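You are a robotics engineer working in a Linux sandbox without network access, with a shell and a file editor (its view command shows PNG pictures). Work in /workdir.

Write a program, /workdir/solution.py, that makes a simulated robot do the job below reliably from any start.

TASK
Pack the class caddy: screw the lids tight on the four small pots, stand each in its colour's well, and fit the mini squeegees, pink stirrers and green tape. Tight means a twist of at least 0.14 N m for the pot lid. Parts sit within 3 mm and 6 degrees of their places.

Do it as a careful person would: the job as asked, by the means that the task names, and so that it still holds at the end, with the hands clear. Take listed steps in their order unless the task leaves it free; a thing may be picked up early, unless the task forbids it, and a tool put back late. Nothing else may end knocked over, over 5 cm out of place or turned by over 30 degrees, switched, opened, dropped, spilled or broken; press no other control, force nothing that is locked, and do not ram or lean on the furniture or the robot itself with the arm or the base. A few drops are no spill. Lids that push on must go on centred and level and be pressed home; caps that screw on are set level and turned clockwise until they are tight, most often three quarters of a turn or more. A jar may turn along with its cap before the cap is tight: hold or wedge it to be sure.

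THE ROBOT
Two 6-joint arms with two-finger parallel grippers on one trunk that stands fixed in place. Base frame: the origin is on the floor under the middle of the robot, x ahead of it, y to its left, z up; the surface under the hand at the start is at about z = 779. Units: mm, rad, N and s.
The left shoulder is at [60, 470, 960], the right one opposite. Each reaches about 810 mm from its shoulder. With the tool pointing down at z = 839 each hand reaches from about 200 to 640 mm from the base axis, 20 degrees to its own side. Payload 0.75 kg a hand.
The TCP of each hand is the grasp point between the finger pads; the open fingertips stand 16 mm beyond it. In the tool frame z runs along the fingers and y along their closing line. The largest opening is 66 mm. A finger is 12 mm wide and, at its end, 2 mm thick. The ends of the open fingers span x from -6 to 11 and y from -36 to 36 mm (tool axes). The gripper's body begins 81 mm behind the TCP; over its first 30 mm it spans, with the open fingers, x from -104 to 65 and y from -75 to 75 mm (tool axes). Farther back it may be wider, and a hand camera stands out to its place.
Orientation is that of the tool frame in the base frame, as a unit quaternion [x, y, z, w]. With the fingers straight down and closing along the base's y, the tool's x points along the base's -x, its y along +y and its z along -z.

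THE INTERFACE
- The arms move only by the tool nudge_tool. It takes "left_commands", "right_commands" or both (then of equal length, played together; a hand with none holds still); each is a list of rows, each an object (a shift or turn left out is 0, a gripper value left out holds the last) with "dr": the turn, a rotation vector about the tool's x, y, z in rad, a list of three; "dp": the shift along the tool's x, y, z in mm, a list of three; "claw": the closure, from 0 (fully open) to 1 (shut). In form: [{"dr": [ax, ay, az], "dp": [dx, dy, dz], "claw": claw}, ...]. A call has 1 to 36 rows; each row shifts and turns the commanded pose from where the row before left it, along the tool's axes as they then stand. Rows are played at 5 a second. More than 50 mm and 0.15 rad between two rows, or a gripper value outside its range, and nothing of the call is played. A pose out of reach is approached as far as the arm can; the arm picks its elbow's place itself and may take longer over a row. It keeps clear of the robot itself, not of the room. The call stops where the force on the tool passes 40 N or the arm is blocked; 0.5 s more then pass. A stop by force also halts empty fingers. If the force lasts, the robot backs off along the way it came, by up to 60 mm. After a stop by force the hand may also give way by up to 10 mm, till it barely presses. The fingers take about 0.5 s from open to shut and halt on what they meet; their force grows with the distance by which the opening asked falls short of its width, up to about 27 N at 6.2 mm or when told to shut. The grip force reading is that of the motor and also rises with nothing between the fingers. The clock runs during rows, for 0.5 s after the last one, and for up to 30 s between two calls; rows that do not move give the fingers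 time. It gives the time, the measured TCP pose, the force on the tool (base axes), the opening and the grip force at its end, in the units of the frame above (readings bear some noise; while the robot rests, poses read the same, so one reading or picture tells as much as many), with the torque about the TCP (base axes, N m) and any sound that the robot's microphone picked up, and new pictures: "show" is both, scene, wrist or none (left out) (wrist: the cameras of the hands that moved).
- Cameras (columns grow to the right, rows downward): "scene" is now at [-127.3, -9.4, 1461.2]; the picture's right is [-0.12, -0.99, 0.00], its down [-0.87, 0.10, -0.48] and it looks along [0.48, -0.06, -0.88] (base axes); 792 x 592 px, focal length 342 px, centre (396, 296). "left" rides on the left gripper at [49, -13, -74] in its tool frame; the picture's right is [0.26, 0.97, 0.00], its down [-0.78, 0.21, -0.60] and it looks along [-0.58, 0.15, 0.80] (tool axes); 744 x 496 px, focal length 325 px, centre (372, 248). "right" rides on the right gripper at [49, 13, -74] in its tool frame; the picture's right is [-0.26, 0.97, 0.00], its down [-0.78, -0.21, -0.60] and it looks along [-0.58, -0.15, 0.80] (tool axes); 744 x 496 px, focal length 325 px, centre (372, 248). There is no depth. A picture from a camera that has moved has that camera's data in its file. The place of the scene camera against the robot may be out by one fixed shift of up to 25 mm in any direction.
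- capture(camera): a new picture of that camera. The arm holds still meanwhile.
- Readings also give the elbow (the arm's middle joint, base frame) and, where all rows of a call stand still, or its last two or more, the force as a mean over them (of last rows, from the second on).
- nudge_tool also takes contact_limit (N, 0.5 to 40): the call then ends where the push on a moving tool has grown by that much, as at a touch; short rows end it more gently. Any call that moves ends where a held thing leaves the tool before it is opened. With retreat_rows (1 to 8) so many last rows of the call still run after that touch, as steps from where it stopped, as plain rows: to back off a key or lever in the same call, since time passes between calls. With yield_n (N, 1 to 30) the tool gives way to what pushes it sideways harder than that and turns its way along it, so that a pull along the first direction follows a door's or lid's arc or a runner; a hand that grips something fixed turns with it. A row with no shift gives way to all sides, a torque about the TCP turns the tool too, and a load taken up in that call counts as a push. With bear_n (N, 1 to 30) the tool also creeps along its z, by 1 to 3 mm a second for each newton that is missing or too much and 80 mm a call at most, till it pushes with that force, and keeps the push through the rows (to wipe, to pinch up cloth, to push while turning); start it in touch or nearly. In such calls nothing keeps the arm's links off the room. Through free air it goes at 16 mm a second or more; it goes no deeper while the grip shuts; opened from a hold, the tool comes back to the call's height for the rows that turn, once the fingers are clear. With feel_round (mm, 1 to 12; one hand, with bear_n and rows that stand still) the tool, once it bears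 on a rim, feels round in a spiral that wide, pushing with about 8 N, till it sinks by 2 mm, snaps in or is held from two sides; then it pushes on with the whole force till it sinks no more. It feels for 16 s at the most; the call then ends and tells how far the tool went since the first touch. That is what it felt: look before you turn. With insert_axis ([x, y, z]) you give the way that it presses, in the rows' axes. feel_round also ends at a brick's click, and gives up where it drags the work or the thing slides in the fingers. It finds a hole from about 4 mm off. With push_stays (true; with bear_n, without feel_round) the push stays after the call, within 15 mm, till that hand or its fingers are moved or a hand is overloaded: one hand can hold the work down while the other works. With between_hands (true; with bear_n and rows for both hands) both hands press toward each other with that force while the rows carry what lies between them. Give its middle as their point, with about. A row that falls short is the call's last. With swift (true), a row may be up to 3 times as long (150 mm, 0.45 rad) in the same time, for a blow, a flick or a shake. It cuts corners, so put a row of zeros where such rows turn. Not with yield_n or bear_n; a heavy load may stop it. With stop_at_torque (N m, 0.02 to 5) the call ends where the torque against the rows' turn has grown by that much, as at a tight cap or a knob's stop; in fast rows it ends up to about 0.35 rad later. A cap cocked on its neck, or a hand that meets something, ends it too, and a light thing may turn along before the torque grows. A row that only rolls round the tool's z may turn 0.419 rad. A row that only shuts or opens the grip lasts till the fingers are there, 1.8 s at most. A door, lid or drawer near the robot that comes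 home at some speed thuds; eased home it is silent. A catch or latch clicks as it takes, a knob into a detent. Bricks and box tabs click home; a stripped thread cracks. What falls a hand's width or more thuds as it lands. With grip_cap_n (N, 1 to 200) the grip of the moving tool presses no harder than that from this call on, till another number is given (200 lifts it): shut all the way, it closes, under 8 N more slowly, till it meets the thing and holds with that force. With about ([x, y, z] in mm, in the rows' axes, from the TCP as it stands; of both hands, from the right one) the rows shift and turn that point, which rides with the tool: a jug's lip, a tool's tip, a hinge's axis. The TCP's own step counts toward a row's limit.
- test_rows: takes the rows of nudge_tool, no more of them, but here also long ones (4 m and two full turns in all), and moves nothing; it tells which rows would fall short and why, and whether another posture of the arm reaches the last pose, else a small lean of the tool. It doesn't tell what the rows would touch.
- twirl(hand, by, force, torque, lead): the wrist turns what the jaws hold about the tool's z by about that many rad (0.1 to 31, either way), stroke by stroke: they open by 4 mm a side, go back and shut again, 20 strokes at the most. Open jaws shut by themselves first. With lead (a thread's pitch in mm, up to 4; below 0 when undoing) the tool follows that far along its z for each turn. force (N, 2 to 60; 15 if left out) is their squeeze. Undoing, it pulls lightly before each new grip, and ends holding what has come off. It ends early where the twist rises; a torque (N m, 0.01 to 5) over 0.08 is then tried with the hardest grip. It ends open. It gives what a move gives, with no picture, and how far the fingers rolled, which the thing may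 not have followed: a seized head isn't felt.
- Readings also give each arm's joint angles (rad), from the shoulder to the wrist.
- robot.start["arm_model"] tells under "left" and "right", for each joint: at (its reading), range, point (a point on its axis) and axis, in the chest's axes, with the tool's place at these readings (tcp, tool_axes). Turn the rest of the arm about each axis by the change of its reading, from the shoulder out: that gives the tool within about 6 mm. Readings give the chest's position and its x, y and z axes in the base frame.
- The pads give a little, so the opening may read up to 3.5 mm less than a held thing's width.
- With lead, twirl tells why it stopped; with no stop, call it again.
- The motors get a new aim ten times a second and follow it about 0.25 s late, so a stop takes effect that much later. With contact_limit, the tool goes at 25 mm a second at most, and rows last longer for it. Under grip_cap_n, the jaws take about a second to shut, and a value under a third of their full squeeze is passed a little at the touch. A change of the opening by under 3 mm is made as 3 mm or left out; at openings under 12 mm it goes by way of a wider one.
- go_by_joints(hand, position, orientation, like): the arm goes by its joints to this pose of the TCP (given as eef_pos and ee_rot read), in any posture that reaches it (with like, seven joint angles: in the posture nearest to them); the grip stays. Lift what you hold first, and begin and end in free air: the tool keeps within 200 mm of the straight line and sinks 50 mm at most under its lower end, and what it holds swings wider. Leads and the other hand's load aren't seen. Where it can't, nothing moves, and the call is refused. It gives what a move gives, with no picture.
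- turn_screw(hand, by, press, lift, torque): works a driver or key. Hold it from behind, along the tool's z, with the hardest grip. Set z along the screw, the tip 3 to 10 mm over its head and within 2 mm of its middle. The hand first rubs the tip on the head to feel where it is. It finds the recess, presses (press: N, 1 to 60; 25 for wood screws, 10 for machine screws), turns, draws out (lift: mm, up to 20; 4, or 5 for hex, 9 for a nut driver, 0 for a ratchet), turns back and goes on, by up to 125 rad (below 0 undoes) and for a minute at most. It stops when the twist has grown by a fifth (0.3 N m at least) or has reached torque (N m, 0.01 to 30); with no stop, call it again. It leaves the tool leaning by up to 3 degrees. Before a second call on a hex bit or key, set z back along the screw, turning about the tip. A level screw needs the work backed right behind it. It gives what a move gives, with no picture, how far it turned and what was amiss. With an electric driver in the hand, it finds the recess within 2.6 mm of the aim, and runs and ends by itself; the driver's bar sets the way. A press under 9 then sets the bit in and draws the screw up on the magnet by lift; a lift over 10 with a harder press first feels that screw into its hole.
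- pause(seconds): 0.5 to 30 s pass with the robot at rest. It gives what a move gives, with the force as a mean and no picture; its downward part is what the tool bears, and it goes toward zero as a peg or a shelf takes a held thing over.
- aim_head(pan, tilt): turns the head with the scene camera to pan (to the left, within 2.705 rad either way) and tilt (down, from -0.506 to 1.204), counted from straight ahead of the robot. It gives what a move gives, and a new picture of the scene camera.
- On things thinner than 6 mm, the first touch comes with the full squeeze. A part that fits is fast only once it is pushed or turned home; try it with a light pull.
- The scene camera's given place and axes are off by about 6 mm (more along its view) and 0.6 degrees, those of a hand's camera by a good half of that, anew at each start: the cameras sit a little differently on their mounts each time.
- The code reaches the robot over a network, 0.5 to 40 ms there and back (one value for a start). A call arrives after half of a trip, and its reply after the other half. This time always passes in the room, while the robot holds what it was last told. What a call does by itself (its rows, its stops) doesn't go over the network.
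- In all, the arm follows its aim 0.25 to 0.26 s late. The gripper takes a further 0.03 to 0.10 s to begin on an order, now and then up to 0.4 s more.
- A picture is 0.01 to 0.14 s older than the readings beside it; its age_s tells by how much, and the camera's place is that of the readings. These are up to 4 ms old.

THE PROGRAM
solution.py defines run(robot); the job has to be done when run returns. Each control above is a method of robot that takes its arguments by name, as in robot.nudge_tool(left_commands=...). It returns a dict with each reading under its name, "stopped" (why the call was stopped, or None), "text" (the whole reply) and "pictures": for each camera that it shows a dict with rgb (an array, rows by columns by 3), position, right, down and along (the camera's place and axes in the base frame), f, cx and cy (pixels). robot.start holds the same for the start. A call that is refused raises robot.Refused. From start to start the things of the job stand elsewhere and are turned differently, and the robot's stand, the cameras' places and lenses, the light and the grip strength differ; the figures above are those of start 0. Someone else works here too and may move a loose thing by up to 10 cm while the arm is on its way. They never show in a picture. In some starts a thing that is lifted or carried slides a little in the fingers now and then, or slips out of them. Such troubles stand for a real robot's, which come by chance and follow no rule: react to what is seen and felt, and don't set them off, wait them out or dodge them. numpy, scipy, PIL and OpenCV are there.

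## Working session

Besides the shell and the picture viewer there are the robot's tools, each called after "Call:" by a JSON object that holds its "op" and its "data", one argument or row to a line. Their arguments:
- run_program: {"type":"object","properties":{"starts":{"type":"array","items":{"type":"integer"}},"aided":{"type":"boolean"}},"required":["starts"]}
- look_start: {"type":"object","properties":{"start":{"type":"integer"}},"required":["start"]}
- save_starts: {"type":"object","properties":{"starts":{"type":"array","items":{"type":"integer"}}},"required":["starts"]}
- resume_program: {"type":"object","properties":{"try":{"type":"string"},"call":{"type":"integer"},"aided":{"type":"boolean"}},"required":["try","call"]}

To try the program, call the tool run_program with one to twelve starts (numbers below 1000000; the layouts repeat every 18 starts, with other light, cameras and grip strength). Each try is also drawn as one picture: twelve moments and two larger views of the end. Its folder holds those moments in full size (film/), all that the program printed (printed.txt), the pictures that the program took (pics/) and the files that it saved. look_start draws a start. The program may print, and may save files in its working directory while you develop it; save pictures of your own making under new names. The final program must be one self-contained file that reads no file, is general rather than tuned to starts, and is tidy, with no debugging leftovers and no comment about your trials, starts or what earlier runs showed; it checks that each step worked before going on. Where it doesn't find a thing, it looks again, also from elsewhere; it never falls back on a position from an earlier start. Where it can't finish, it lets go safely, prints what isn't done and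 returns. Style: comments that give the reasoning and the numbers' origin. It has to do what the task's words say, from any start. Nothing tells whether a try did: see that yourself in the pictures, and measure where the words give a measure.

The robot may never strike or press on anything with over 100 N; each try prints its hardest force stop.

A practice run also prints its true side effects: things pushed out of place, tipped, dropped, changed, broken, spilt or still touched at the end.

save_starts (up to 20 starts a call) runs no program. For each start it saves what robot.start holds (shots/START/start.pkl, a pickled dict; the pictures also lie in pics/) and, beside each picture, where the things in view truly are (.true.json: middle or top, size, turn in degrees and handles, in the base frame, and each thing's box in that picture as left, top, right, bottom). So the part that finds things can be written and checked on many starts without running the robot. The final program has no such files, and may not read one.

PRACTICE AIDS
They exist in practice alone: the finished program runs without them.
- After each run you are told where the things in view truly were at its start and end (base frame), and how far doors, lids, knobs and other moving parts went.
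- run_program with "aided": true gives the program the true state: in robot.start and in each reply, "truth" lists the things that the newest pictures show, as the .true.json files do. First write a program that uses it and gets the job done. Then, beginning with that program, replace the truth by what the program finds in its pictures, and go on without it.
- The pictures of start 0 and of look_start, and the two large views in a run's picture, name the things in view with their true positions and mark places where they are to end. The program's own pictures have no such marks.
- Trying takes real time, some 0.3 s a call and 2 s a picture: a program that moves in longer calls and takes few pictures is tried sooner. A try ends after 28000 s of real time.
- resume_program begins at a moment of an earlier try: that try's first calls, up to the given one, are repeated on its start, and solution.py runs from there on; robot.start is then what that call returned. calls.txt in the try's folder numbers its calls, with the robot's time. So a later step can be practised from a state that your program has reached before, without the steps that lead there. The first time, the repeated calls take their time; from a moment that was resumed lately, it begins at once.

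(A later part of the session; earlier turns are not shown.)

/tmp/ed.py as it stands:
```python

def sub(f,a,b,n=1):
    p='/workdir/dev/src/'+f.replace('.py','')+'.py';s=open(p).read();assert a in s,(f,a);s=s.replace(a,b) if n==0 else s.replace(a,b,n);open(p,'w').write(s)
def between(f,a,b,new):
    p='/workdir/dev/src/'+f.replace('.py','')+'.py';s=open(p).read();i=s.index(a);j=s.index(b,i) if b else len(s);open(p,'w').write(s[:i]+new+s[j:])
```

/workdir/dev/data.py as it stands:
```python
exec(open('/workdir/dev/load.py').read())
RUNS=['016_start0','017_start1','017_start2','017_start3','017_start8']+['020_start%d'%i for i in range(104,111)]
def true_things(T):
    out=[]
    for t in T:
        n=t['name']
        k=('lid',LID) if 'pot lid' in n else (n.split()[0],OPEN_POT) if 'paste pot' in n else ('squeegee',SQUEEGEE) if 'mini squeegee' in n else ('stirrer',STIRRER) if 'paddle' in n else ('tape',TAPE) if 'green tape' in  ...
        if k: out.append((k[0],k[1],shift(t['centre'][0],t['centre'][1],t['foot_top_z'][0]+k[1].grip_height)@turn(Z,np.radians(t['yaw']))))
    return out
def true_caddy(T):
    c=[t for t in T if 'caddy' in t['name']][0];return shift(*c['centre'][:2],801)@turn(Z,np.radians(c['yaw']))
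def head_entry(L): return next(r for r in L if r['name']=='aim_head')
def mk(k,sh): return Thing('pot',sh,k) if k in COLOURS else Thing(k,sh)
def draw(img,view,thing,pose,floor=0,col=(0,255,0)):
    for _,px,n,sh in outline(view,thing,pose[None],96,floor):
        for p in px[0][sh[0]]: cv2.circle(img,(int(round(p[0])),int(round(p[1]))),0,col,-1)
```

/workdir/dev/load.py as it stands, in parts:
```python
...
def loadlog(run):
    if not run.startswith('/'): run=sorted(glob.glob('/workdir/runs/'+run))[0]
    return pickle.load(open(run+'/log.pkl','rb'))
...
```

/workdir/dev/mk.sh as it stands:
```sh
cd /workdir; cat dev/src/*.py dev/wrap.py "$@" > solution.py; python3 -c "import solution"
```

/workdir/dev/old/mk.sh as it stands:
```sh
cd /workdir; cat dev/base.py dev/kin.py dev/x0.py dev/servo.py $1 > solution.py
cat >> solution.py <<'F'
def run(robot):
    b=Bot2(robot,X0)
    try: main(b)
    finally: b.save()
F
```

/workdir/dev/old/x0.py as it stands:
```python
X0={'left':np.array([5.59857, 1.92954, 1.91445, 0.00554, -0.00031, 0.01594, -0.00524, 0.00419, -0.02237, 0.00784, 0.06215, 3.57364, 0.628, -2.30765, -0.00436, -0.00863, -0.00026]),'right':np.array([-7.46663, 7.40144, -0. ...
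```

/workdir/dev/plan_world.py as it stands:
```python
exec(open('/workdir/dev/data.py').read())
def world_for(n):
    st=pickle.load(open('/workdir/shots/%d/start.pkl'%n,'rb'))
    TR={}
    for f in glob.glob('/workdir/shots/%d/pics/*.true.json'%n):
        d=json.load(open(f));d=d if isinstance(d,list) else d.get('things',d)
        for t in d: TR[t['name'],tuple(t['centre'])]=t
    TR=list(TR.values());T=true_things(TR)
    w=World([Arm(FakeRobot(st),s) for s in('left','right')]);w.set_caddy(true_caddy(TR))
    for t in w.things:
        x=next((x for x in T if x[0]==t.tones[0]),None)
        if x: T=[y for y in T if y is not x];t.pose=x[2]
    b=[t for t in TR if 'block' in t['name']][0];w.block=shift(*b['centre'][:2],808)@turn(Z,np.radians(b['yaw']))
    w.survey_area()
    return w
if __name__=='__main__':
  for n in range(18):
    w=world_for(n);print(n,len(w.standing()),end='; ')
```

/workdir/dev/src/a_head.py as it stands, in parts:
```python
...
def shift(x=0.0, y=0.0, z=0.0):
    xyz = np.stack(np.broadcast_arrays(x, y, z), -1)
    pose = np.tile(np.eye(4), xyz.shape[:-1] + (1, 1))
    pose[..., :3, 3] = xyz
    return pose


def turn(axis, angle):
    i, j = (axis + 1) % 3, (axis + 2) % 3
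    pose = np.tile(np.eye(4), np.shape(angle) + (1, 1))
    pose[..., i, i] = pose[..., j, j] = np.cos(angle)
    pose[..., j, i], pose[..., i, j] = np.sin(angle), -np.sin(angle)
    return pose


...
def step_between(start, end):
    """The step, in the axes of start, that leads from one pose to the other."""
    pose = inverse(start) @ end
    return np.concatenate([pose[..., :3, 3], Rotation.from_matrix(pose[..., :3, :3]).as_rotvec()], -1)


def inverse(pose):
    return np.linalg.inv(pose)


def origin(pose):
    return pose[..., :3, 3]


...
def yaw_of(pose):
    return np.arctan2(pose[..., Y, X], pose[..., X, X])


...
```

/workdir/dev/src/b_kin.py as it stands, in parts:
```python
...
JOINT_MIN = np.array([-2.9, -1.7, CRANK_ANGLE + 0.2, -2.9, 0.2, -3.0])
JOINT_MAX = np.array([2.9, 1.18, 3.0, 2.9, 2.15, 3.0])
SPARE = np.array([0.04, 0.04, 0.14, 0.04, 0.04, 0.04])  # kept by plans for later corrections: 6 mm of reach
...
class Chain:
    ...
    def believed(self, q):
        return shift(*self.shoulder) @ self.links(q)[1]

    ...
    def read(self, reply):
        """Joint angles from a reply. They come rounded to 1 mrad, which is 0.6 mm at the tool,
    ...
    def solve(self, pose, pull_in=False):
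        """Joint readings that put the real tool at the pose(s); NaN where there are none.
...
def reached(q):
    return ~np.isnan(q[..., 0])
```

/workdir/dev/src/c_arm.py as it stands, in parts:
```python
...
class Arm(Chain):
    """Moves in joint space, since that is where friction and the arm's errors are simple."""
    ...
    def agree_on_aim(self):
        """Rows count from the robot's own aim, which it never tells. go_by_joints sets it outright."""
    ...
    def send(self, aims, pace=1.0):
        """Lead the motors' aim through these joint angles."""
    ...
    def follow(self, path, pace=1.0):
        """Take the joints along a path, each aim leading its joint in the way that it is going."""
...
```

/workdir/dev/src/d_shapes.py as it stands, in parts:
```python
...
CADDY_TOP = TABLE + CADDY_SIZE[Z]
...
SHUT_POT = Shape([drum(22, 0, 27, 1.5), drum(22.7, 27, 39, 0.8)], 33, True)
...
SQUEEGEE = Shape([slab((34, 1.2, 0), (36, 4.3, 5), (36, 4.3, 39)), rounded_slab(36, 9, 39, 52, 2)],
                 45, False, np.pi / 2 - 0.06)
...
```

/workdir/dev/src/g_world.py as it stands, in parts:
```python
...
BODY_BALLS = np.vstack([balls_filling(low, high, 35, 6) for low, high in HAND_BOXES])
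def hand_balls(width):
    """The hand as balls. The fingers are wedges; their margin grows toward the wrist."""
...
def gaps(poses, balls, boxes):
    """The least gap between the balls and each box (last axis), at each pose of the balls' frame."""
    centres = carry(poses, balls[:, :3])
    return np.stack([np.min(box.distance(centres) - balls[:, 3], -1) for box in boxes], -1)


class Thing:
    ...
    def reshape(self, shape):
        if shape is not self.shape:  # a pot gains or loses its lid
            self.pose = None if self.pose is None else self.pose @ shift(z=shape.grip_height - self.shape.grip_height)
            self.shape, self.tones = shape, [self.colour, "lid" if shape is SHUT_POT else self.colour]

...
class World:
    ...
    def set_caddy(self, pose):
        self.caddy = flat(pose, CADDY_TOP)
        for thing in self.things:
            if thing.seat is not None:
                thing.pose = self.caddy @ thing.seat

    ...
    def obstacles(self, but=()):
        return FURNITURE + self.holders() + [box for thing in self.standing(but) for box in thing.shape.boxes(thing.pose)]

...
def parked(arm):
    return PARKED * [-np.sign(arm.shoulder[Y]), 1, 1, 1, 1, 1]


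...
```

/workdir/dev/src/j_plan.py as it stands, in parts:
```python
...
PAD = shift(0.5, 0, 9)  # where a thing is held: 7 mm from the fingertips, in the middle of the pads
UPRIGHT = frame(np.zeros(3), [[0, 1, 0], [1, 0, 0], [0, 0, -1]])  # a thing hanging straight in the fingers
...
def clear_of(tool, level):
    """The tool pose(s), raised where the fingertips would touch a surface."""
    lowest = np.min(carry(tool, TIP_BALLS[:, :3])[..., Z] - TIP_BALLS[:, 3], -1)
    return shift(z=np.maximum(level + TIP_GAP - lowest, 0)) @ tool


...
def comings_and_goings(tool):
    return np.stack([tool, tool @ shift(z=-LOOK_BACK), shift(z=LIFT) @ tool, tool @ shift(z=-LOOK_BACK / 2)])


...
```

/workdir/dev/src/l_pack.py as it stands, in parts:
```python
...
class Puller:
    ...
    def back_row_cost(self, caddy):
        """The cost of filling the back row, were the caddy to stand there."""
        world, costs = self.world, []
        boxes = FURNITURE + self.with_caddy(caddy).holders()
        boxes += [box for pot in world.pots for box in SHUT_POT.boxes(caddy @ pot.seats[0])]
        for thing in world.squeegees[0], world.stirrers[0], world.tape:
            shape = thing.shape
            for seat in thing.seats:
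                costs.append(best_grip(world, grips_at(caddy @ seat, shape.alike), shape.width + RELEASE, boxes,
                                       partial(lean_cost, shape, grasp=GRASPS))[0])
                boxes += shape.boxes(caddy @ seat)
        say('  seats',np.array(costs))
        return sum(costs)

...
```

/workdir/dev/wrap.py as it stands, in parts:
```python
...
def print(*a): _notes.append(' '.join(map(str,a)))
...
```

```bash
cd /workdir && cat > /tmp/t25.py <<'E'
__name__='x'
exec(open('/workdir/dev/plan_world.py').read())
for n,dx in (8,-36),(8,-28),(4,0),(4,12),(7,12):
    w=world_for(n);w.caddy=shift(dx)@w.caddy;w.lids=[]
    for p in w.pots: p.reshape(SHUT_POT);p.seat=p.seats[0]
    w.squeegees[0].seat=w.squeegees[0].seats[0];w.set_caddy(w.caddy)
    seat=w.caddy@w.squeegees[1].seats[1];boxes=w.obstacles(but=[w.squeegees[1]])
    print(n,dx,origin(seat).round(),'yaw %.2f'%yaw_of(w.caddy))
    for lean in np.r_[np.arange(0.79,1.2,0.065),-np.arange(0.79,1.2,0.13)]:
        T=clear_of(seat@SQUEEGEE.alike@inverse(PAD@turn(Y,lean)@UPRIGHT),CADDY_TOP);T=T[np.argmax(T[:,X,Z])]
        o='   lean %.2f'%lean
        for a in w.arms:
            C=comings_and_goings(T);q=a.solve(C);m=np.minimum(q-JOINT_MIN,JOINT_MAX-q)-SPARE
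            o+=' | %s margins %s'%(a.side[0],np.nanmin(m,0).round(2) if reached(q).all() else reached(q).astype(int))
        gb=gaps(C,BODY_BALLS,boxes).min(0);gf=gaps(C,hand_balls(43)[len(BODY_BALLS):],boxes).min(0)
        print(o,'body %.0f(%d) fing %.0f(%d)'%(gb.min(),gb.argmin(),gf.min(),gf.argmin()))
E
python3 /tmp/t25.py 2>&1 | grep -v Warn
```

```text
8 -36 [585.  30. 831.] yaw -1.47
   lean 0.79 | l margins [1.93 0.01 0.05 2.07 0.78 1.61] | r margins [0 1 0 0] body 22(8) fing 3(14)
   lean 0.85 | l margins [1.91 0.03 0.14 1.97 0.74 1.51] | r margins [0 1 0 1] body 16(8) fing 3(14)
   lean 0.92 | l margins [1.9  0.04 0.21 1.86 0.71 1.41] | r margins [0 1 0 1] body 11(8) fing 3(14)
   lean 0.98 | l margins [1.88 0.04 0.26 1.75 0.7  1.31] | r margins [0 1 1 1] body 7(8) fing 3(14)
   lean 1.05 | l margins [1.87 0.04 0.3  1.65 0.69 1.21] | r margins [0 1 1 1] body 3(8) fing 2(6)
   lean 1.11 | l margins [1.86 0.03 0.33 1.55 0.7  1.12] | r margins [0 1 1 1] body 1(8) fing -1(6)
   lean 1.18 | l margins [1.85 0.02 0.35 1.46 0.71 1.03] | r margins [0 1 1 1] body 0(8) fing -4(6)
   lean -0.79 | l margins [1.93 0.01 0.06 2.07 0.78 1.03] | r margins [0 1 0 0] body 41(8) fing 2(14)
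   lean -0.92 | l margins [1.9  0.04 0.21 1.86 0.71 1.23] | r margins [0 1 0 1] body 32(8) fing 3(14)
   lean -1.05 | l margins [1.87 0.04 0.3  1.65 0.69 1.42] | r margins [0 1 1 1] body 15(0) fing 3(14)
   lean -1.18 | l margins [1.84 0.02 0.35 1.46 0.71 1.6 ] | r margins [0 1 1 1] body -5(0) fing 3(14)
8 -28 [593.  30. 831.] yaw -1.47
   lean 0.79 | l margins [ 1.94 -0.04 -0.05  2.08  0.8   1.65] | r margins [0 1 0 0] body 22(8) fing 3(14)
   lean 0.85 | l margins [ 1.93 -0.01  0.06  1.98  0.76  1.54] | r margins [0 1 0 0] body 16(8) fing 3(14)
   lean 0.92 | l margins [1.91 0.01 0.14 1.87 0.72 1.44] | r margins [0 1 0 1] body 11(8) fing 3(14)
   lean 0.98 | l margins [1.9  0.01 0.2  1.77 0.7  1.34] | r margins [0 1 0 1] body 7(8) fing 3(14)
   lean 1.05 | l margins [1.88 0.01 0.25 1.66 0.69 1.24] | r margins [0 1 0 1] body 3(8) fing 2(6)
   lean 1.11 | l margins [1.87 0.01 0.28 1.56 0.7  1.14] | r margins [0 1 1 1] body 1(8) fing -1(6)
   lean 1.18 | l margins [ 1.86 -0.    0.3   1.46  0.71  1.05] | r margins [0 1 1 1] body 0(8) fing -4(6)
   lean -0.79 | l margins [ 1.94 -0.04 -0.04  2.08  0.8   0.99] | r margins [0 1 0 0] body 41(8) fing 2(14)
   lean -0.92 | l margins [1.91 0.01 0.15 1.87 0.72 1.19] | r margins [0 1 0 1] body 32(8) fing 3(14)
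   lean -1.05 | l margins [1.88 0.01 0.25 1.66 0.69 1.38] | r margins [0 1 0 1] body 15(0) fing 3(14)
   lean -1.18 | l margins [ 1.86 -0.01  0.3   1.46  0.71  1.57] | r margins [0 1 1 1] body -5(0) fing 3(14)
4 0 [578. -33. 831.] yaw -1.75
   lean 0.79 | l margins [0 1 0 1] | r margins [ 1.92 -0.01  0.02  2.06  0.86  1.57] body 22(8) fing 3(14)
   lean 0.85 | l margins [0 1 1 1] | r margins [1.9  0.01 0.1  1.97 0.82 1.48] body 16(8) fing 3(14)
   lean 0.92 | l margins [ 1.89 -0.03  0.07  1.9   0.53  1.61] | r margins [1.88 0.02 0.17 1.87 0.79 1.38] body 11(8) fing 3(14)
   lean 0.98 | l margins [ 1.87 -0.01  0.16  1.75  0.5   1.46] | r margins [1.87 0.02 0.22 1.78 0.78 1.3 ] body 7(8) fing 3(14)
   lean 1.05 | l margins [ 1.86 -0.    0.22  1.61  0.48  1.31] | r margins [1.85 0.02 0.26 1.69 0.78 1.21] body 3(8) fing 2(6)
   lean 1.11 | l margins [1.85 0.   0.27 1.46 0.48 1.17] | r margins [1.84 0.01 0.28 1.6  0.78 1.13] body 1(8) fing -1(6)
   lean 1.18 | l margins [ 1.84 -0.    0.3   1.33  0.48  1.04] | r margins [ 1.83 -0.01  0.29  1.51  0.8   1.05] body 0(8) fing -4(6)
   lean -0.79 | l margins [0 1 0 1] | r margins [ 1.91 -0.01  0.03  2.06  0.85  1.09] body 41(8) fing 2(14)
   lean -0.92 | l margins [ 1.88 -0.03  0.07  1.9   0.53  0.96] | r margins [1.88 0.02 0.17 1.87 0.79 1.26] body 32(8) fing 3(14)
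   lean -1.05 | l margins [1.86 0.   0.22 1.6  0.48 1.23] | r margins [1.85 0.02 0.26 1.68 0.78 1.43] body 15(0) fing 3(14)
   lean -1.18 | l margins [ 1.84 -0.01  0.3   1.32  0.48  1.5 ] | r margins [ 1.83 -0.01  0.3   1.51  0.8   1.59] body -5(0) fing 3(14)
4 12 [590. -33. 831.] yaw -1.75
   lean 0.79 | l margins [0 1 0 0] | r margins [0 1 0 1] body 22(8) fing 3(14)
   lean 0.85 | l margins [0 1 0 1] | r margins [0 1 1 1] body 16(8) fing 3(14)
   lean 0.92 | l margins [0 1 0 1] | r margins [ 1.9  -0.03  0.06  1.89  0.81  1.43] body 11(8) fing 3(14)
   lean 0.98 | l margins [0 1 1 1] | r margins [ 1.88 -0.02  0.13  1.79  0.79  1.34] body 7(8) fing 3(14)
   lean 1.05 | l margins [0 1 1 1] | r margins [ 1.87 -0.02  0.17  1.7   0.78  1.25] body 3(8) fing 2(6)
   lean 1.11 | l margins [ 1.87 -0.04  0.18  1.48  0.47  1.21] | r margins [ 1.86 -0.03  0.2   1.61  0.78  1.17] body 1(8) fing -1(6)
   lean 1.18 | l margins [0 1 1 1] | r margins [0 1 1 1] body 0(8) fing -4(6)
   lean -0.79 | l margins [0 1 0 0] | r margins [0 1 0 1] body 41(8) fing 2(14)
   lean -0.92 | l margins [0 1 0 1] | r margins [ 1.9  -0.03  0.07  1.89  0.81  1.21] body 32(8) fing 3(14)
   lean -1.05 | l margins [0 1 1 1] | r margins [ 1.87 -0.03  0.17  1.7   0.78  1.38] body 15(0) fing 3(14)
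   lean -1.18 | l margins [0 1 1 1] | r margins [0 1 1 1] body -5(0) fing 3(14)
7 12 [593.  18. 831.] yaw -1.50
   lean 0.79 | l margins [0 1 0 1] | r margins [0 1 0 0] body 22(8) fing 3(14)
   lean 0.85 | l margins [0 1 1 1] | r margins [0 1 0 1] body 16(8) fing 3(14)
   lean 0.92 | l margins [ 1.9  -0.03  0.08  1.88  0.72  1.48] | r margins [0 1 0 1] body 11(8) fing 3(14)
   lean 0.98 | l margins [ 1.89 -0.01  0.15  1.77  0.69  1.37] | r margins [0 1 1 1] body 7(8) fing 3(14)
   lean 1.05 | l margins [ 1.88 -0.01  0.2   1.67  0.68  1.26] | r margins [0 1 1 1] body 3(8) fing 2(6)
   lean 1.11 | l margins [ 1.86 -0.01  0.23  1.56  0.68  1.16] | r margins [0 1 1 1] body 1(8) fing -1(6)
   lean 1.18 | l margins [ 1.85 -0.02  0.26  1.46  0.69  1.07] | r margins [0 1 1 1] body 0(8) fing -4(6)
   lean -0.79 | l margins [0 1 0 1] | r margins [0 1 0 0] body 41(8) fing 2(14)
   lean -0.92 | l margins [ 1.9  -0.02  0.08  1.88  0.72  1.14] | r margins [0 1 0 1] body 32(8) fing 3(14)
   lean -1.05 | l margins [ 1.87 -0.01  0.2   1.66  0.68  1.34] | r margins [0 1 1 1] body 15(0) fing 3(14)
   lean -1.18 | l margins [ 1.85 -0.03  0.26  1.46  0.69  1.54] | r margins [0 1 1 1] body -5(0) fing 3(14)
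```

```bash
cd /workdir && python3 - <<'E'
exec(open('/workdir/dev/load.py').read())
st=pickle.load(open('/workdir/shots/8/start.pkl','rb'))
print(st['arm_model']['left']['range'])
M=[]
for d in glob.glob('/workdir/runs/04[234]_start*'):
    L=loadlog(d)
    q=np.array([[r['left_joint angles'][1],r['right_joint angles'][1]] for r in L if 'left_joint angles' in r]);a=np.array([[r['arms'][s]['aim_q'][1] for s in('left','right')] for r in L[1:] if 'arms' in r])
    M.append((round(q.max(),3),round(a.max(),3),d[-10:],[round(L[-1]['arms'][s]['errors'][6],3) for s in('left','right')]))
for m in sorted(M)[-10:]: print(m)
E
grep -rn "1\.2\b\|1\.22\|1\.18" dev/old/*/b_kin.py | head -5
```

```text
[[-3.05433, 3.05433], [-1.81514, 1.22173], [0.0, 0.0], [0.03491, 3.10669], [-3.05433, 3.05433], [-1.8326, 2.19911], [-3.05433, 3.05433]]
(np.float64(1.087), np.float64(1.077), '042_start6', [np.float64(0.003), np.float64(0.004)])
(np.float64(1.094), np.float64(1.082), '44_start42', [np.float64(0.007), np.float64(0.007)])
(np.float64(1.1), np.float64(1.088), '43_start48', [np.float64(-0.004), np.float64(0.001)])
(np.float64(1.105), np.float64(1.094), '042_start1', [np.float64(-0.001), np.float64(0.009)])
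(np.float64(1.114), np.float64(1.108), '43_start38', [np.float64(0.007), np.float64(-0.004)])
(np.float64(1.115), np.float64(1.109), '042_start2', [np.float64(0.003), np.float64(-0.006)])
(np.float64(1.119), np.float64(1.111), '042_start8', [np.float64(-0.003), np.float64(-0.004)])
(np.float64(1.121), np.float64(1.111), '44_start40', [np.float64(-0.007), np.float64(-0.005)])
(np.float64(1.129), np.float64(1.127), '43_start43', [np.float64(-0.002), np.float64(-0.007)])
(np.float64(1.148), np.float64(1.138), '43_start44', [np.float64(-0.002), np.float64(-0.005)])
dev/old/src_025/b_kin.py:14:JOINT_MAX = np.array([2.9, 1.18, 3.0, 2.9, 2.15, 3.0])
dev/old/src_033/b_kin.py:14:JOINT_MAX = np.array([2.9, 1.18, 3.0, 2.9, 2.15, 3.0])
dev/old/src_034/b_kin.py:14:JOINT_MAX = np.array([2.9, 1.18, 3.0, 2.9, 2.15, 3.0])
dev/old/src_037/b_kin.py:14:JOINT_MAX = np.array([2.9, 1.18, 3.0, 2.9, 2.15, 3.0])
dev/old/src_039/b_kin.py:14:JOINT_MAX = np.array([2.9, 1.18, 3.0, 2.9, 2.15, 3.0])
```

```bash
cd /workdir && cat dev/wrap.py | tail -25; cat > dev/exp/limit.py <<'E'
def run(robot):
    arm=Arm(robot,'left');arm.agree_on_aim()
    q0=np.array([-0.7,0.9,0.8,0.7,1.2,1.0])
    arm.follow([parked(arm)]);arm.follow([np.array([-0.2,0.3,1.2,0.3,1.5,0.3])]);arm.follow([np.array([-0.7,0.9,0.6,0.7,0.6,1.0])])
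    for s in 1.17,1.18,1.19,1.2,1.21,1.215,1.22,1.23:
        q=arm.aim_q.copy();q[1]=s;q[2]=0.5;q[4]=0.4
        P=arm.believed(np.linspace(arm.aim_q,q,12));S=step_between(P[:-1],P[1:])
        r=robot.test_rows(left_commands=[{'dp':x[:3].tolist(),'dr':x[3:].tolist()} for x in S])
        print(s,origin(P[-1]).round(),r['text'][:300])
    for s in 1.17,1.19,1.2,1.21,1.22:
        q=arm.aim_q.copy();q[1]=s;q[2]=0.5;q[4]=0.4
        try: arm.send([q])
        except Setback as e: print(e)
        print(s,arm.q.round(3),origin(arm.pose).round())
E
sh dev/mk.sh dev/exp/limit.py
```

```text
            r=getattr(s._r,name)(**k); s._add(name,k,r); return r
        return call
SPY=None
_winit=World.__init__
def _w(self,arms): _winit(self,arms); SPY.world=self
World.__init__=_w
def truth(name,r=None): return [t for t in (r or SPY.last).get('truth',[]) if name in t['name']]
def say(*a): print('[%d %.0f]'%(len(SPY.log)-1,SPY.last['time']),*a)
_run=globals().get('run')
def run(robot):
    global SPY
    SPY=Spy(robot); t=_time.process_time()
    try: (globals().get('main') or _run)(SPY)
    finally:
        pickle.dump(SPY.log,open('log.pkl','wb')); say('end; cpu %.0f'%(_time.process_time()-t),'pictures',sum(len(d['pictures']) for d in SPY.log))
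        open('notes.txt','w').write('\n'.join(_notes)+'\n'); builtins.print('setbacks',sum('SETBACK' in n for n in _notes),'not done',sum('Not done' in n for n in _notes))
def fill_from_truth(w,T):
    P=lambda t,z:shift(t['centre'][0],t['centre'][1],z)@turn(Z,np.radians(t['yaw']))
    for kind,L in(('pot lid',w.lids),('squeegee',w.squeegees),('stirrer',w.stirrers),('tape',[w.tape])):
        for x,t in zip(L,[t for t in T if kind in t['name']]): x.pose=P(t,t['centre'][2]-t['size'][2]/2+x.shape.grip_height)
    for x in w.pots:
        for t in T:
            if x.colour+' paste' in t['name']: x.pose=P(t,TABLE+17)
    for t in T:
        if 'block' in t['name']: w.block=P(t,808)
```

Call:
{"op": "run_program", "data": {
  "starts": [0],
  "aided": true
}}

```text
start 0: the program ran to its end; ended at 13 s after 17 calls; force stops 0; side effects: none; picture: runs/045_start0/film.png
truly, at the start (base frame, mm): class caddy middle [438.0, 44.0, 800.0], turned -97.0 degrees; red paste pot middle [280.0, 167.0, 797.0], turned 171.0 degrees; yellow paste pot middle [415.0, 285.0, 797.0], turned -96.0 degrees; white paste pot middle [312.0, 288.0, 797.0], turned -155.0 degrees; blue paste pot middle [489.0, 253.0, 797.0], turned -1.0 degrees; mini squeegee middle [400.0, -193.0, 810.0], turned -100.0 degrees; paddle stirrer middle [390.0, -249.0, 826.0], turned -100.0 degrees; mini squeegee middle [449.0, -202.0, 810.0], turned -100.0 degrees; paddle stirrer middle [439.0, -258.0, 826.0], turned -100.0 degrees; green tape roll middle [266.0, -225.0, 786.0], turned -122.0 degrees; pot lid middle [281.0, 90.0, 785.0], turned -164.0 degrees; pot lid middle [219.0, -5.0, 785.0], turned -126.0 degrees; pot lid middle [235.0, 234.0, 785.0], turned 173.0 degrees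; pot lid middle [279.0, -95.0, 785.0], turned -61.0 degrees; drying block middle [421.0, -221.0, 793.0], turned -100.0 degrees; backing sheet middle [672.0, 110.0, 779.0], its own corners [[522.0, 340.0, 779.0], [522.0, -120.0, 779.0], [822.0, -120.0, 779.0], [822.0, 340.0, 779.0]], 100% lying open
truly, at the end (base frame, mm): class caddy middle [438.0, 44.0, 800.0], turned -97.0 degrees; red paste pot middle [280.0, 167.0, 797.0], turned 171.0 degrees; yellow paste pot middle [415.0, 285.0, 797.0], turned -96.0 degrees; white paste pot middle [312.0, 288.0, 797.0], turned -155.0 degrees; blue paste pot middle [489.0, 253.0, 797.0], turned -1.0 degrees; mini squeegee middle [400.0, -193.0, 810.0], turned -100.0 degrees; paddle stirrer middle [390.0, -249.0, 826.0], turned -100.0 degrees; mini squeegee middle [449.0, -202.0, 810.0], turned -100.0 degrees; paddle stirrer middle [439.0, -258.0, 826.0], turned -100.0 degrees; green tape roll middle [266.0, -225.0, 786.0], turned -122.0 degrees; pot lid middle [281.0, 90.0, 785.0], turned -164.0 degrees; pot lid middle [219.0, -5.0, 785.0], turned -126.0 degrees; pot lid middle [235.0, 234.0, 785.0], turned 173.0 degrees; pot lid middle [279.0, -95.0, 785.0], turned -61.0 degrees; backing sheet middle [672.0, 110.0, 779.0], its own corners [[522.0, 340.0, 779.0], [522.0, -120.0, 779.0], [822.0, -120.0, 779.0], [822.0, 340.0, 779.0]], 100% lying open; drying block middle [421.0, -221.0, 793.0], turned -100.0 degrees
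```

```bash
cd /workdir && cat runs/045_start0/printed.txt runs/045_start0/notes.txt 2>/dev/null | cut -c1-330
```

```text
(no output)
```

```bash
cd /workdir && sed -i 's/^def run(robot):/def main(robot):/' dev/exp/limit.py && sh dev/mk.sh dev/exp/limit.py; cat runs/045_start0/calls.txt | cut -c1-200
```

```text
1 0.8 s go_by_joints
2 3.1 s nudge_tool
3 4.9 s nudge_tool
4 8.2 s nudge_tool
5 8.3 s test_rows
6 8.3 s test_rows
7 8.4 s test_rows
8 8.4 s test_rows
9 8.4 s test_rows
10 8.5 s test_rows
11 8.5 s test_rows
12 8.6 s test_rows
13 10.2 s nudge_tool
14 11.1 s nudge_tool
15 11.8 s nudge_tool
16 12.6 s nudge_tool
17 13.3 s nudge_tool
```

Call:
{"op": "resume_program", "data": {
  "try": "runs/045_start0",
  "call": 1,
  "aided": true
}}

```text
start 0: the program crashed; ended at 1 s after 0 calls; force stops 0; side effects: none; picture: runs/046_start0/film.png
truly, at the start (base frame, mm): class caddy middle [438.0, 44.0, 800.0], turned -97.0 degrees; red paste pot middle [280.0, 167.0, 797.0], turned 171.0 degrees; yellow paste pot middle [415.0, 285.0, 797.0], turned -96.0 degrees; white paste pot middle [312.0, 288.0, 797.0], turned -155.0 degrees; blue paste pot middle [489.0, 253.0, 797.0], turned -1.0 degrees; mini squeegee middle [400.0, -193.0, 810.0], turned -100.0 degrees; paddle stirrer middle [390.0, -249.0, 826.0], turned -100.0 degrees; mini squeegee middle [449.0, -202.0, 810.0], turned -100.0 degrees; paddle stirrer middle [439.0, -258.0, 826.0], turned -100.0 degrees; green tape roll middle [266.0, -225.0, 786.0], turned -122.0 degrees; pot lid middle [281.0, 90.0, 785.0], turned -164.0 degrees; pot lid middle [219.0, -5.0, 785.0], turned -126.0 degrees; pot lid middle [235.0, 234.0, 785.0], turned 173.0 degrees; pot lid middle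 [279.0, -95.0, 785.0], turned -61.0 degrees; drying block middle [421.0, -221.0, 793.0], turned -100.0 degrees; backing sheet middle [672.0, 110.0, 779.0], its own corners [[522.0, 340.0, 779.0], [522.0, -120.0, 779.0], [822.0, -120.0, 779.0], [822.0, 340.0, 779.0]], 100% lying open
truly, at the end (base frame, mm): class caddy middle [438.0, 44.0, 800.0], turned -97.0 degrees; red paste pot middle [280.0, 167.0, 797.0], turned 171.0 degrees; yellow paste pot middle [415.0, 285.0, 797.0], turned -96.0 degrees; white paste pot middle [312.0, 288.0, 797.0], turned -155.0 degrees; blue paste pot middle [489.0, 253.0, 797.0], turned -1.0 degrees; mini squeegee middle [400.0, -193.0, 810.0], turned -100.0 degrees; paddle stirrer middle [390.0, -249.0, 826.0], turned -100.0 degrees; mini squeegee middle [449.0, -202.0, 810.0], turned -100.0 degrees; paddle stirrer middle [439.0, -258.0, 826.0], turned -100.0 degrees; green tape roll middle [266.0, -225.0, 786.0], turned -122.0 degrees; pot lid middle [281.0, 90.0, 785.0], turned -164.0 degrees; pot lid middle [219.0, -5.0, 785.0], turned -126.0 degrees; pot lid middle [235.0, 234.0, 785.0], turned 173.0 degrees; pot lid middle [279.0, -95.0, 785.0], turned -61.0 degrees; drying block middle [421.0, -221.0, 793.0], turned -100.0 degrees; backing sheet middle [672.0, 110.0, 779.0], its own corners [[522.0, 340.0, 779.0], [522.0, -120.0, 779.0], [822.0, -120.0, 779.0], [822.0, 340.0, 779.0]], 100% lying open
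setbacks 0 not done 0
Traceback (most recent call last):
  File "solution.py", line 2297, in run
    try: (globals().get('main') or _run)(SPY)
         ~~~~~~~~~~~~~~~~~~~~~~~~~~~~~~~^^^^^
  File "solution.py", line 2311, in main
    arm=Arm(robot,'left');arm.agree_on_aim()
  File "solution.py", line 235, in __init__
    super().__init__(side, robot.start)
    ~~~~~~~~~~~~~~~~^^^^^^^^^^^^^^^^^^^
  File "solution.py", line 149, in __init__
    self.given_mount = inverse(tool_reading(start, side)) @ camera_reading(start["pictures"][side])
                                                                           ~~~~~~~~~~~~~~~~~^^^^^^
KeyError: 'left'
```

Call:
{"op": "run_program", "data": {
  "starts": [0],
  "aided": true
}}

```text
start 0: the program ran to its end; ended at 13 s after 17 calls; force stops 0; side effects: none; picture: runs/047_start0/film.png
truly, at the start (base frame, mm): class caddy middle [438.0, 44.0, 800.0], turned -97.0 degrees; red paste pot middle [280.0, 167.0, 797.0], turned 171.0 degrees; yellow paste pot middle [415.0, 285.0, 797.0], turned -96.0 degrees; white paste pot middle [312.0, 288.0, 797.0], turned -155.0 degrees; blue paste pot middle [489.0, 253.0, 797.0], turned -1.0 degrees; mini squeegee middle [400.0, -193.0, 810.0], turned -100.0 degrees; paddle stirrer middle [390.0, -249.0, 826.0], turned -100.0 degrees; mini squeegee middle [449.0, -202.0, 810.0], turned -100.0 degrees; paddle stirrer middle [439.0, -258.0, 826.0], turned -100.0 degrees; green tape roll middle [266.0, -225.0, 786.0], turned -122.0 degrees; pot lid middle [281.0, 90.0, 785.0], turned -164.0 degrees; pot lid middle [219.0, -5.0, 785.0], turned -126.0 degrees; pot lid middle [235.0, 234.0, 785.0], turned 173.0 degrees; pot lid middle [279.0,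 -95.0, 785.0], turned -61.0 degrees; drying block middle [421.0, -221.0, 793.0], turned -100.0 degrees; backing sheet middle [672.0, 110.0, 779.0], its own corners [[522.0, 340.0, 779.0], [522.0, -120.0, 779.0], [822.0, -120.0, 779.0], [822.0, 340.0, 779.0]], 100% lying open
truly, at the end (base frame, mm): class caddy middle [438.0, 44.0, 800.0], turned -97.0 degrees; red paste pot middle [280.0, 167.0, 797.0], turned 171.0 degrees; yellow paste pot middle [415.0, 285.0, 797.0], turned -96.0 degrees; white paste pot middle [312.0, 288.0, 797.0], turned -155.0 degrees; blue paste pot middle [489.0, 253.0, 797.0], turned -1.0 degrees; mini squeegee middle [400.0, -193.0, 810.0], turned -100.0 degrees; paddle stirrer middle [390.0, -249.0, 826.0], turned -100.0 degrees; mini squeegee middle [449.0, -202.0, 810.0], turned -100.0 degrees; paddle stirrer middle [439.0, -258.0, 826.0], turned -100.0 degrees; green tape roll middle [266.0, -225.0, 786.0], turned -122.0 degrees; pot lid middle [281.0, 90.0, 785.0], turned -164.0 degrees; pot lid middle [219.0, -5.0, 785.0], turned -126.0 degrees; pot lid middle [235.0, 234.0, 785.0], turned 173.0 degrees; pot lid middle [279.0, -95.0, 785.0], turned -61.0 degrees; backing sheet middle [672.0, 110.0, 779.0], its own corners [[522.0, 340.0, 779.0], [522.0, -120.0, 779.0], [822.0, -120.0, 779.0], [822.0, 340.0, 779.0]], 100% lying open; drying block middle [421.0, -221.0, 793.0], turned -100.0 degrees
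setbacks 0 not done 0
```

```bash
cd /workdir && cat runs/047_start0/notes.txt | cut -c1-330
```

```text
1.17 [684.   8. 915.] every row is in reach
1.18 [684.   8. 908.] every row is in reach
1.19 [683.   8. 900.] every row is in reach
1.2 [683.   9. 892.] every row is in reach
1.21 [682.   9. 884.] every row is in reach
1.215 [682.  10. 881.] every row is in reach
1.22 [682.  10. 877.] every row is in reach
1.23 [681.  10. 869.] every row is in reach
1.17 [-0.7   1.19  0.49  0.7   0.41  1.01] [683.   8. 901.]
1.19 [-0.7   1.21  0.49  0.69  0.41  1.02] [681.   8. 885.]
1.2 [-0.7   1.21  0.5   0.7   0.41  1.01] [682.   9. 883.]
1.21 [-0.7   1.22  0.52  0.72  0.4   0.99] [681.  10. 875.]
1.22 [-0.7   1.23  0.52  0.72  0.4   0.99] [680.  12. 862.]
[17 13] end; cpu 0 pictures 3
```

```bash
cd /workdir && python3 - <<'E'
exec(open('/tmp/ed.py').read())
sub('b_kin.py','[2.9, 1.18, 3.0,','[2.9, 1.21, 3.0,')
sub('l_pack.py','''        world, costs = self.world, []
''','''        world, costs = self.world, []
        caddy = caddy @ shift(y=5)  # it may yet be nudged away by this much
''')
E
A=$(seq 0 17); (python3 /tmp/t23.py 0 0 6.7 $A > /tmp/o1.txt 2>&1 &  python3 /tmp/t23.py 12 0 6.7 $A > /tmp/o2.txt 2>&1; wait); cat /tmp/o1.txt; echo; grep "FAIL\|^[478] " /tmp/o2.txt; sh dev/mk.sh
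```

```text
0 [438.  44.] 5/4  |sq R+0.79> L+0.79 c2 |sq R-0.52> L+0.79 c3 |st R+0.39 c0 |st R-0.13 c1 |ta R-0.39 c0
1 [465. -65.] 6/5  |sq R+0.79 c3 |sq R+0.52 c4 |st R-0.00 c0 |st R-0.13 c1 |ta R-0.13 c0
2 [540.  20.] 30/12 pull-20 |sq R-0.92> L+0.79 c1 |sq R-0.52> L+0.79 c3 |st R+0.52 c1 |st R+0.52 c1 |ta R-0.79 c5
3 [ 516. -109.] 9/7  |sq R+0.92 c3 |sq R-0.52> R+0.79 c3 |st R-0.13 c0 |st R-0.13 c1 |ta R-0.26 c0
4 [533. -71.] 18/11  |sq R+0.79> L+0.79 c2 |sq R-0.52> R+0.92 c8 |st R+0.26 c0 |st R-0.13 c1 |ta R-0.39 c0
5 [426.  33.] 4/4  |sq R+0.79> L+0.79 c2 |sq R-0.52> L+0.79 c3 |st R+0.26 c0 |st R-0.13 c1 |ta R-0.39 c0
6 [543.  43.] 41/22 pull-32 |sq R-0.92> L+0.79 c1 |sq R-0.52> L+0.79 c3 |st R+0.52 c7 |st R+0.52 c1 |ta L-0.65 c1
7 [546. -30.] 20/15  |sq R-0.92> L+0.79 c1 |sq R-0.52> L+0.92 c8 |st R+0.52 c0 |st R+0.39 c2 |ta R-0.79 c3
8 [588. -19.] inf/23 pull-36 |sq R-1.05> L+0.79 c1 |sq R-0.52> L+0.92 c8 |st R+0.52 c1 |st R+0.39 c2 |ta R-0.79 c3
9 [548.  31.] 41/26 pull-20 |sq R+0.79> L+0.79 c1 |sq R-0.52> L+0.79 c3 |st R+0.65 c15 |st R+0.52 c1 |ta R+0.13> L-0.65 c2
10 [530.  41.] 27/14 pull-24 |sq R+1.05> L+0.79 c1 |sq R-0.52> L+0.79 c3 |st R+0.52 c4 |st R+0.52 c1 |ta L-0.52 c1
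11 [508. -56.] 10/9  |sq R-0.92> L+0.79 c1 |sq R-0.52> R+0.79 c3 |st R+0.26 c0 |st R-0.13 c1 |ta R-0.39 c0
12 [ 489. -127.] 5/5  |sq R+0.39 c0 |sq R+0.26 c3 |st R-0.00 c0 |st R-0.00 c1 |ta R-0.13 c0
13 [483. -39.] 7/6  |sq R+0.79> L+0.79 c1 |sq R-0.52> R+0.79 c4 |st R-0.13 c0 |st R-0.13 c1 |ta R-0.26 c0
14 [470. -17.] 7/6  |sq R-0.92> L+0.79 c1 |sq R-0.52> L+0.79 c3 |st R-0.13 c0 |st R-0.13 c1 |ta R-0.26 c0
15 [526. -11.] 15/9  |sq R+0.79> L+0.79 c1 |sq R-0.52> L+0.79 c3 |st R+0.52 c1 |st R+0.39 c2 |ta R-0.79 c3
16 [476.  79.] 20/5 pull-36 |sq R+0.79> L+0.79 c2 |sq R-0.52> L+0.79 c3 |st R+0.52 c1 |st R+0.39 c2 |ta R-0.79 c6
17 [520.  21.] 15/7  |sq R-0.92> L+0.79 c1 |sq R-0.52> L+0.79 c3 |st R+0.52 c2 |st R+0.39 c2 |ta R+0.65 c6

4 [545. -71.] inf/15 pull-24 |sq R+0.79> L+0.79 c1 |sq R-0.52> R+0.92 c7 |st R+0.26 c0 |st R-0.13 c1 |ta R-0.39 c0
7 [558. -30.] 38/18 pull-20 |sq R-0.92> L+0.79 c1 |sq R-0.52> L+0.92 c7 |st R+0.52 c0 |st R+0.39 c2 |ta R-0.79 c2
8 [600. -19.] inf/inf pull-36 |sq R-1.05> L+0.79 c1 |sq R-0.52> L-1.05 c22 |st R+0.52 c3 |st R+0.52 c1 |ta R-0.79 c4
```

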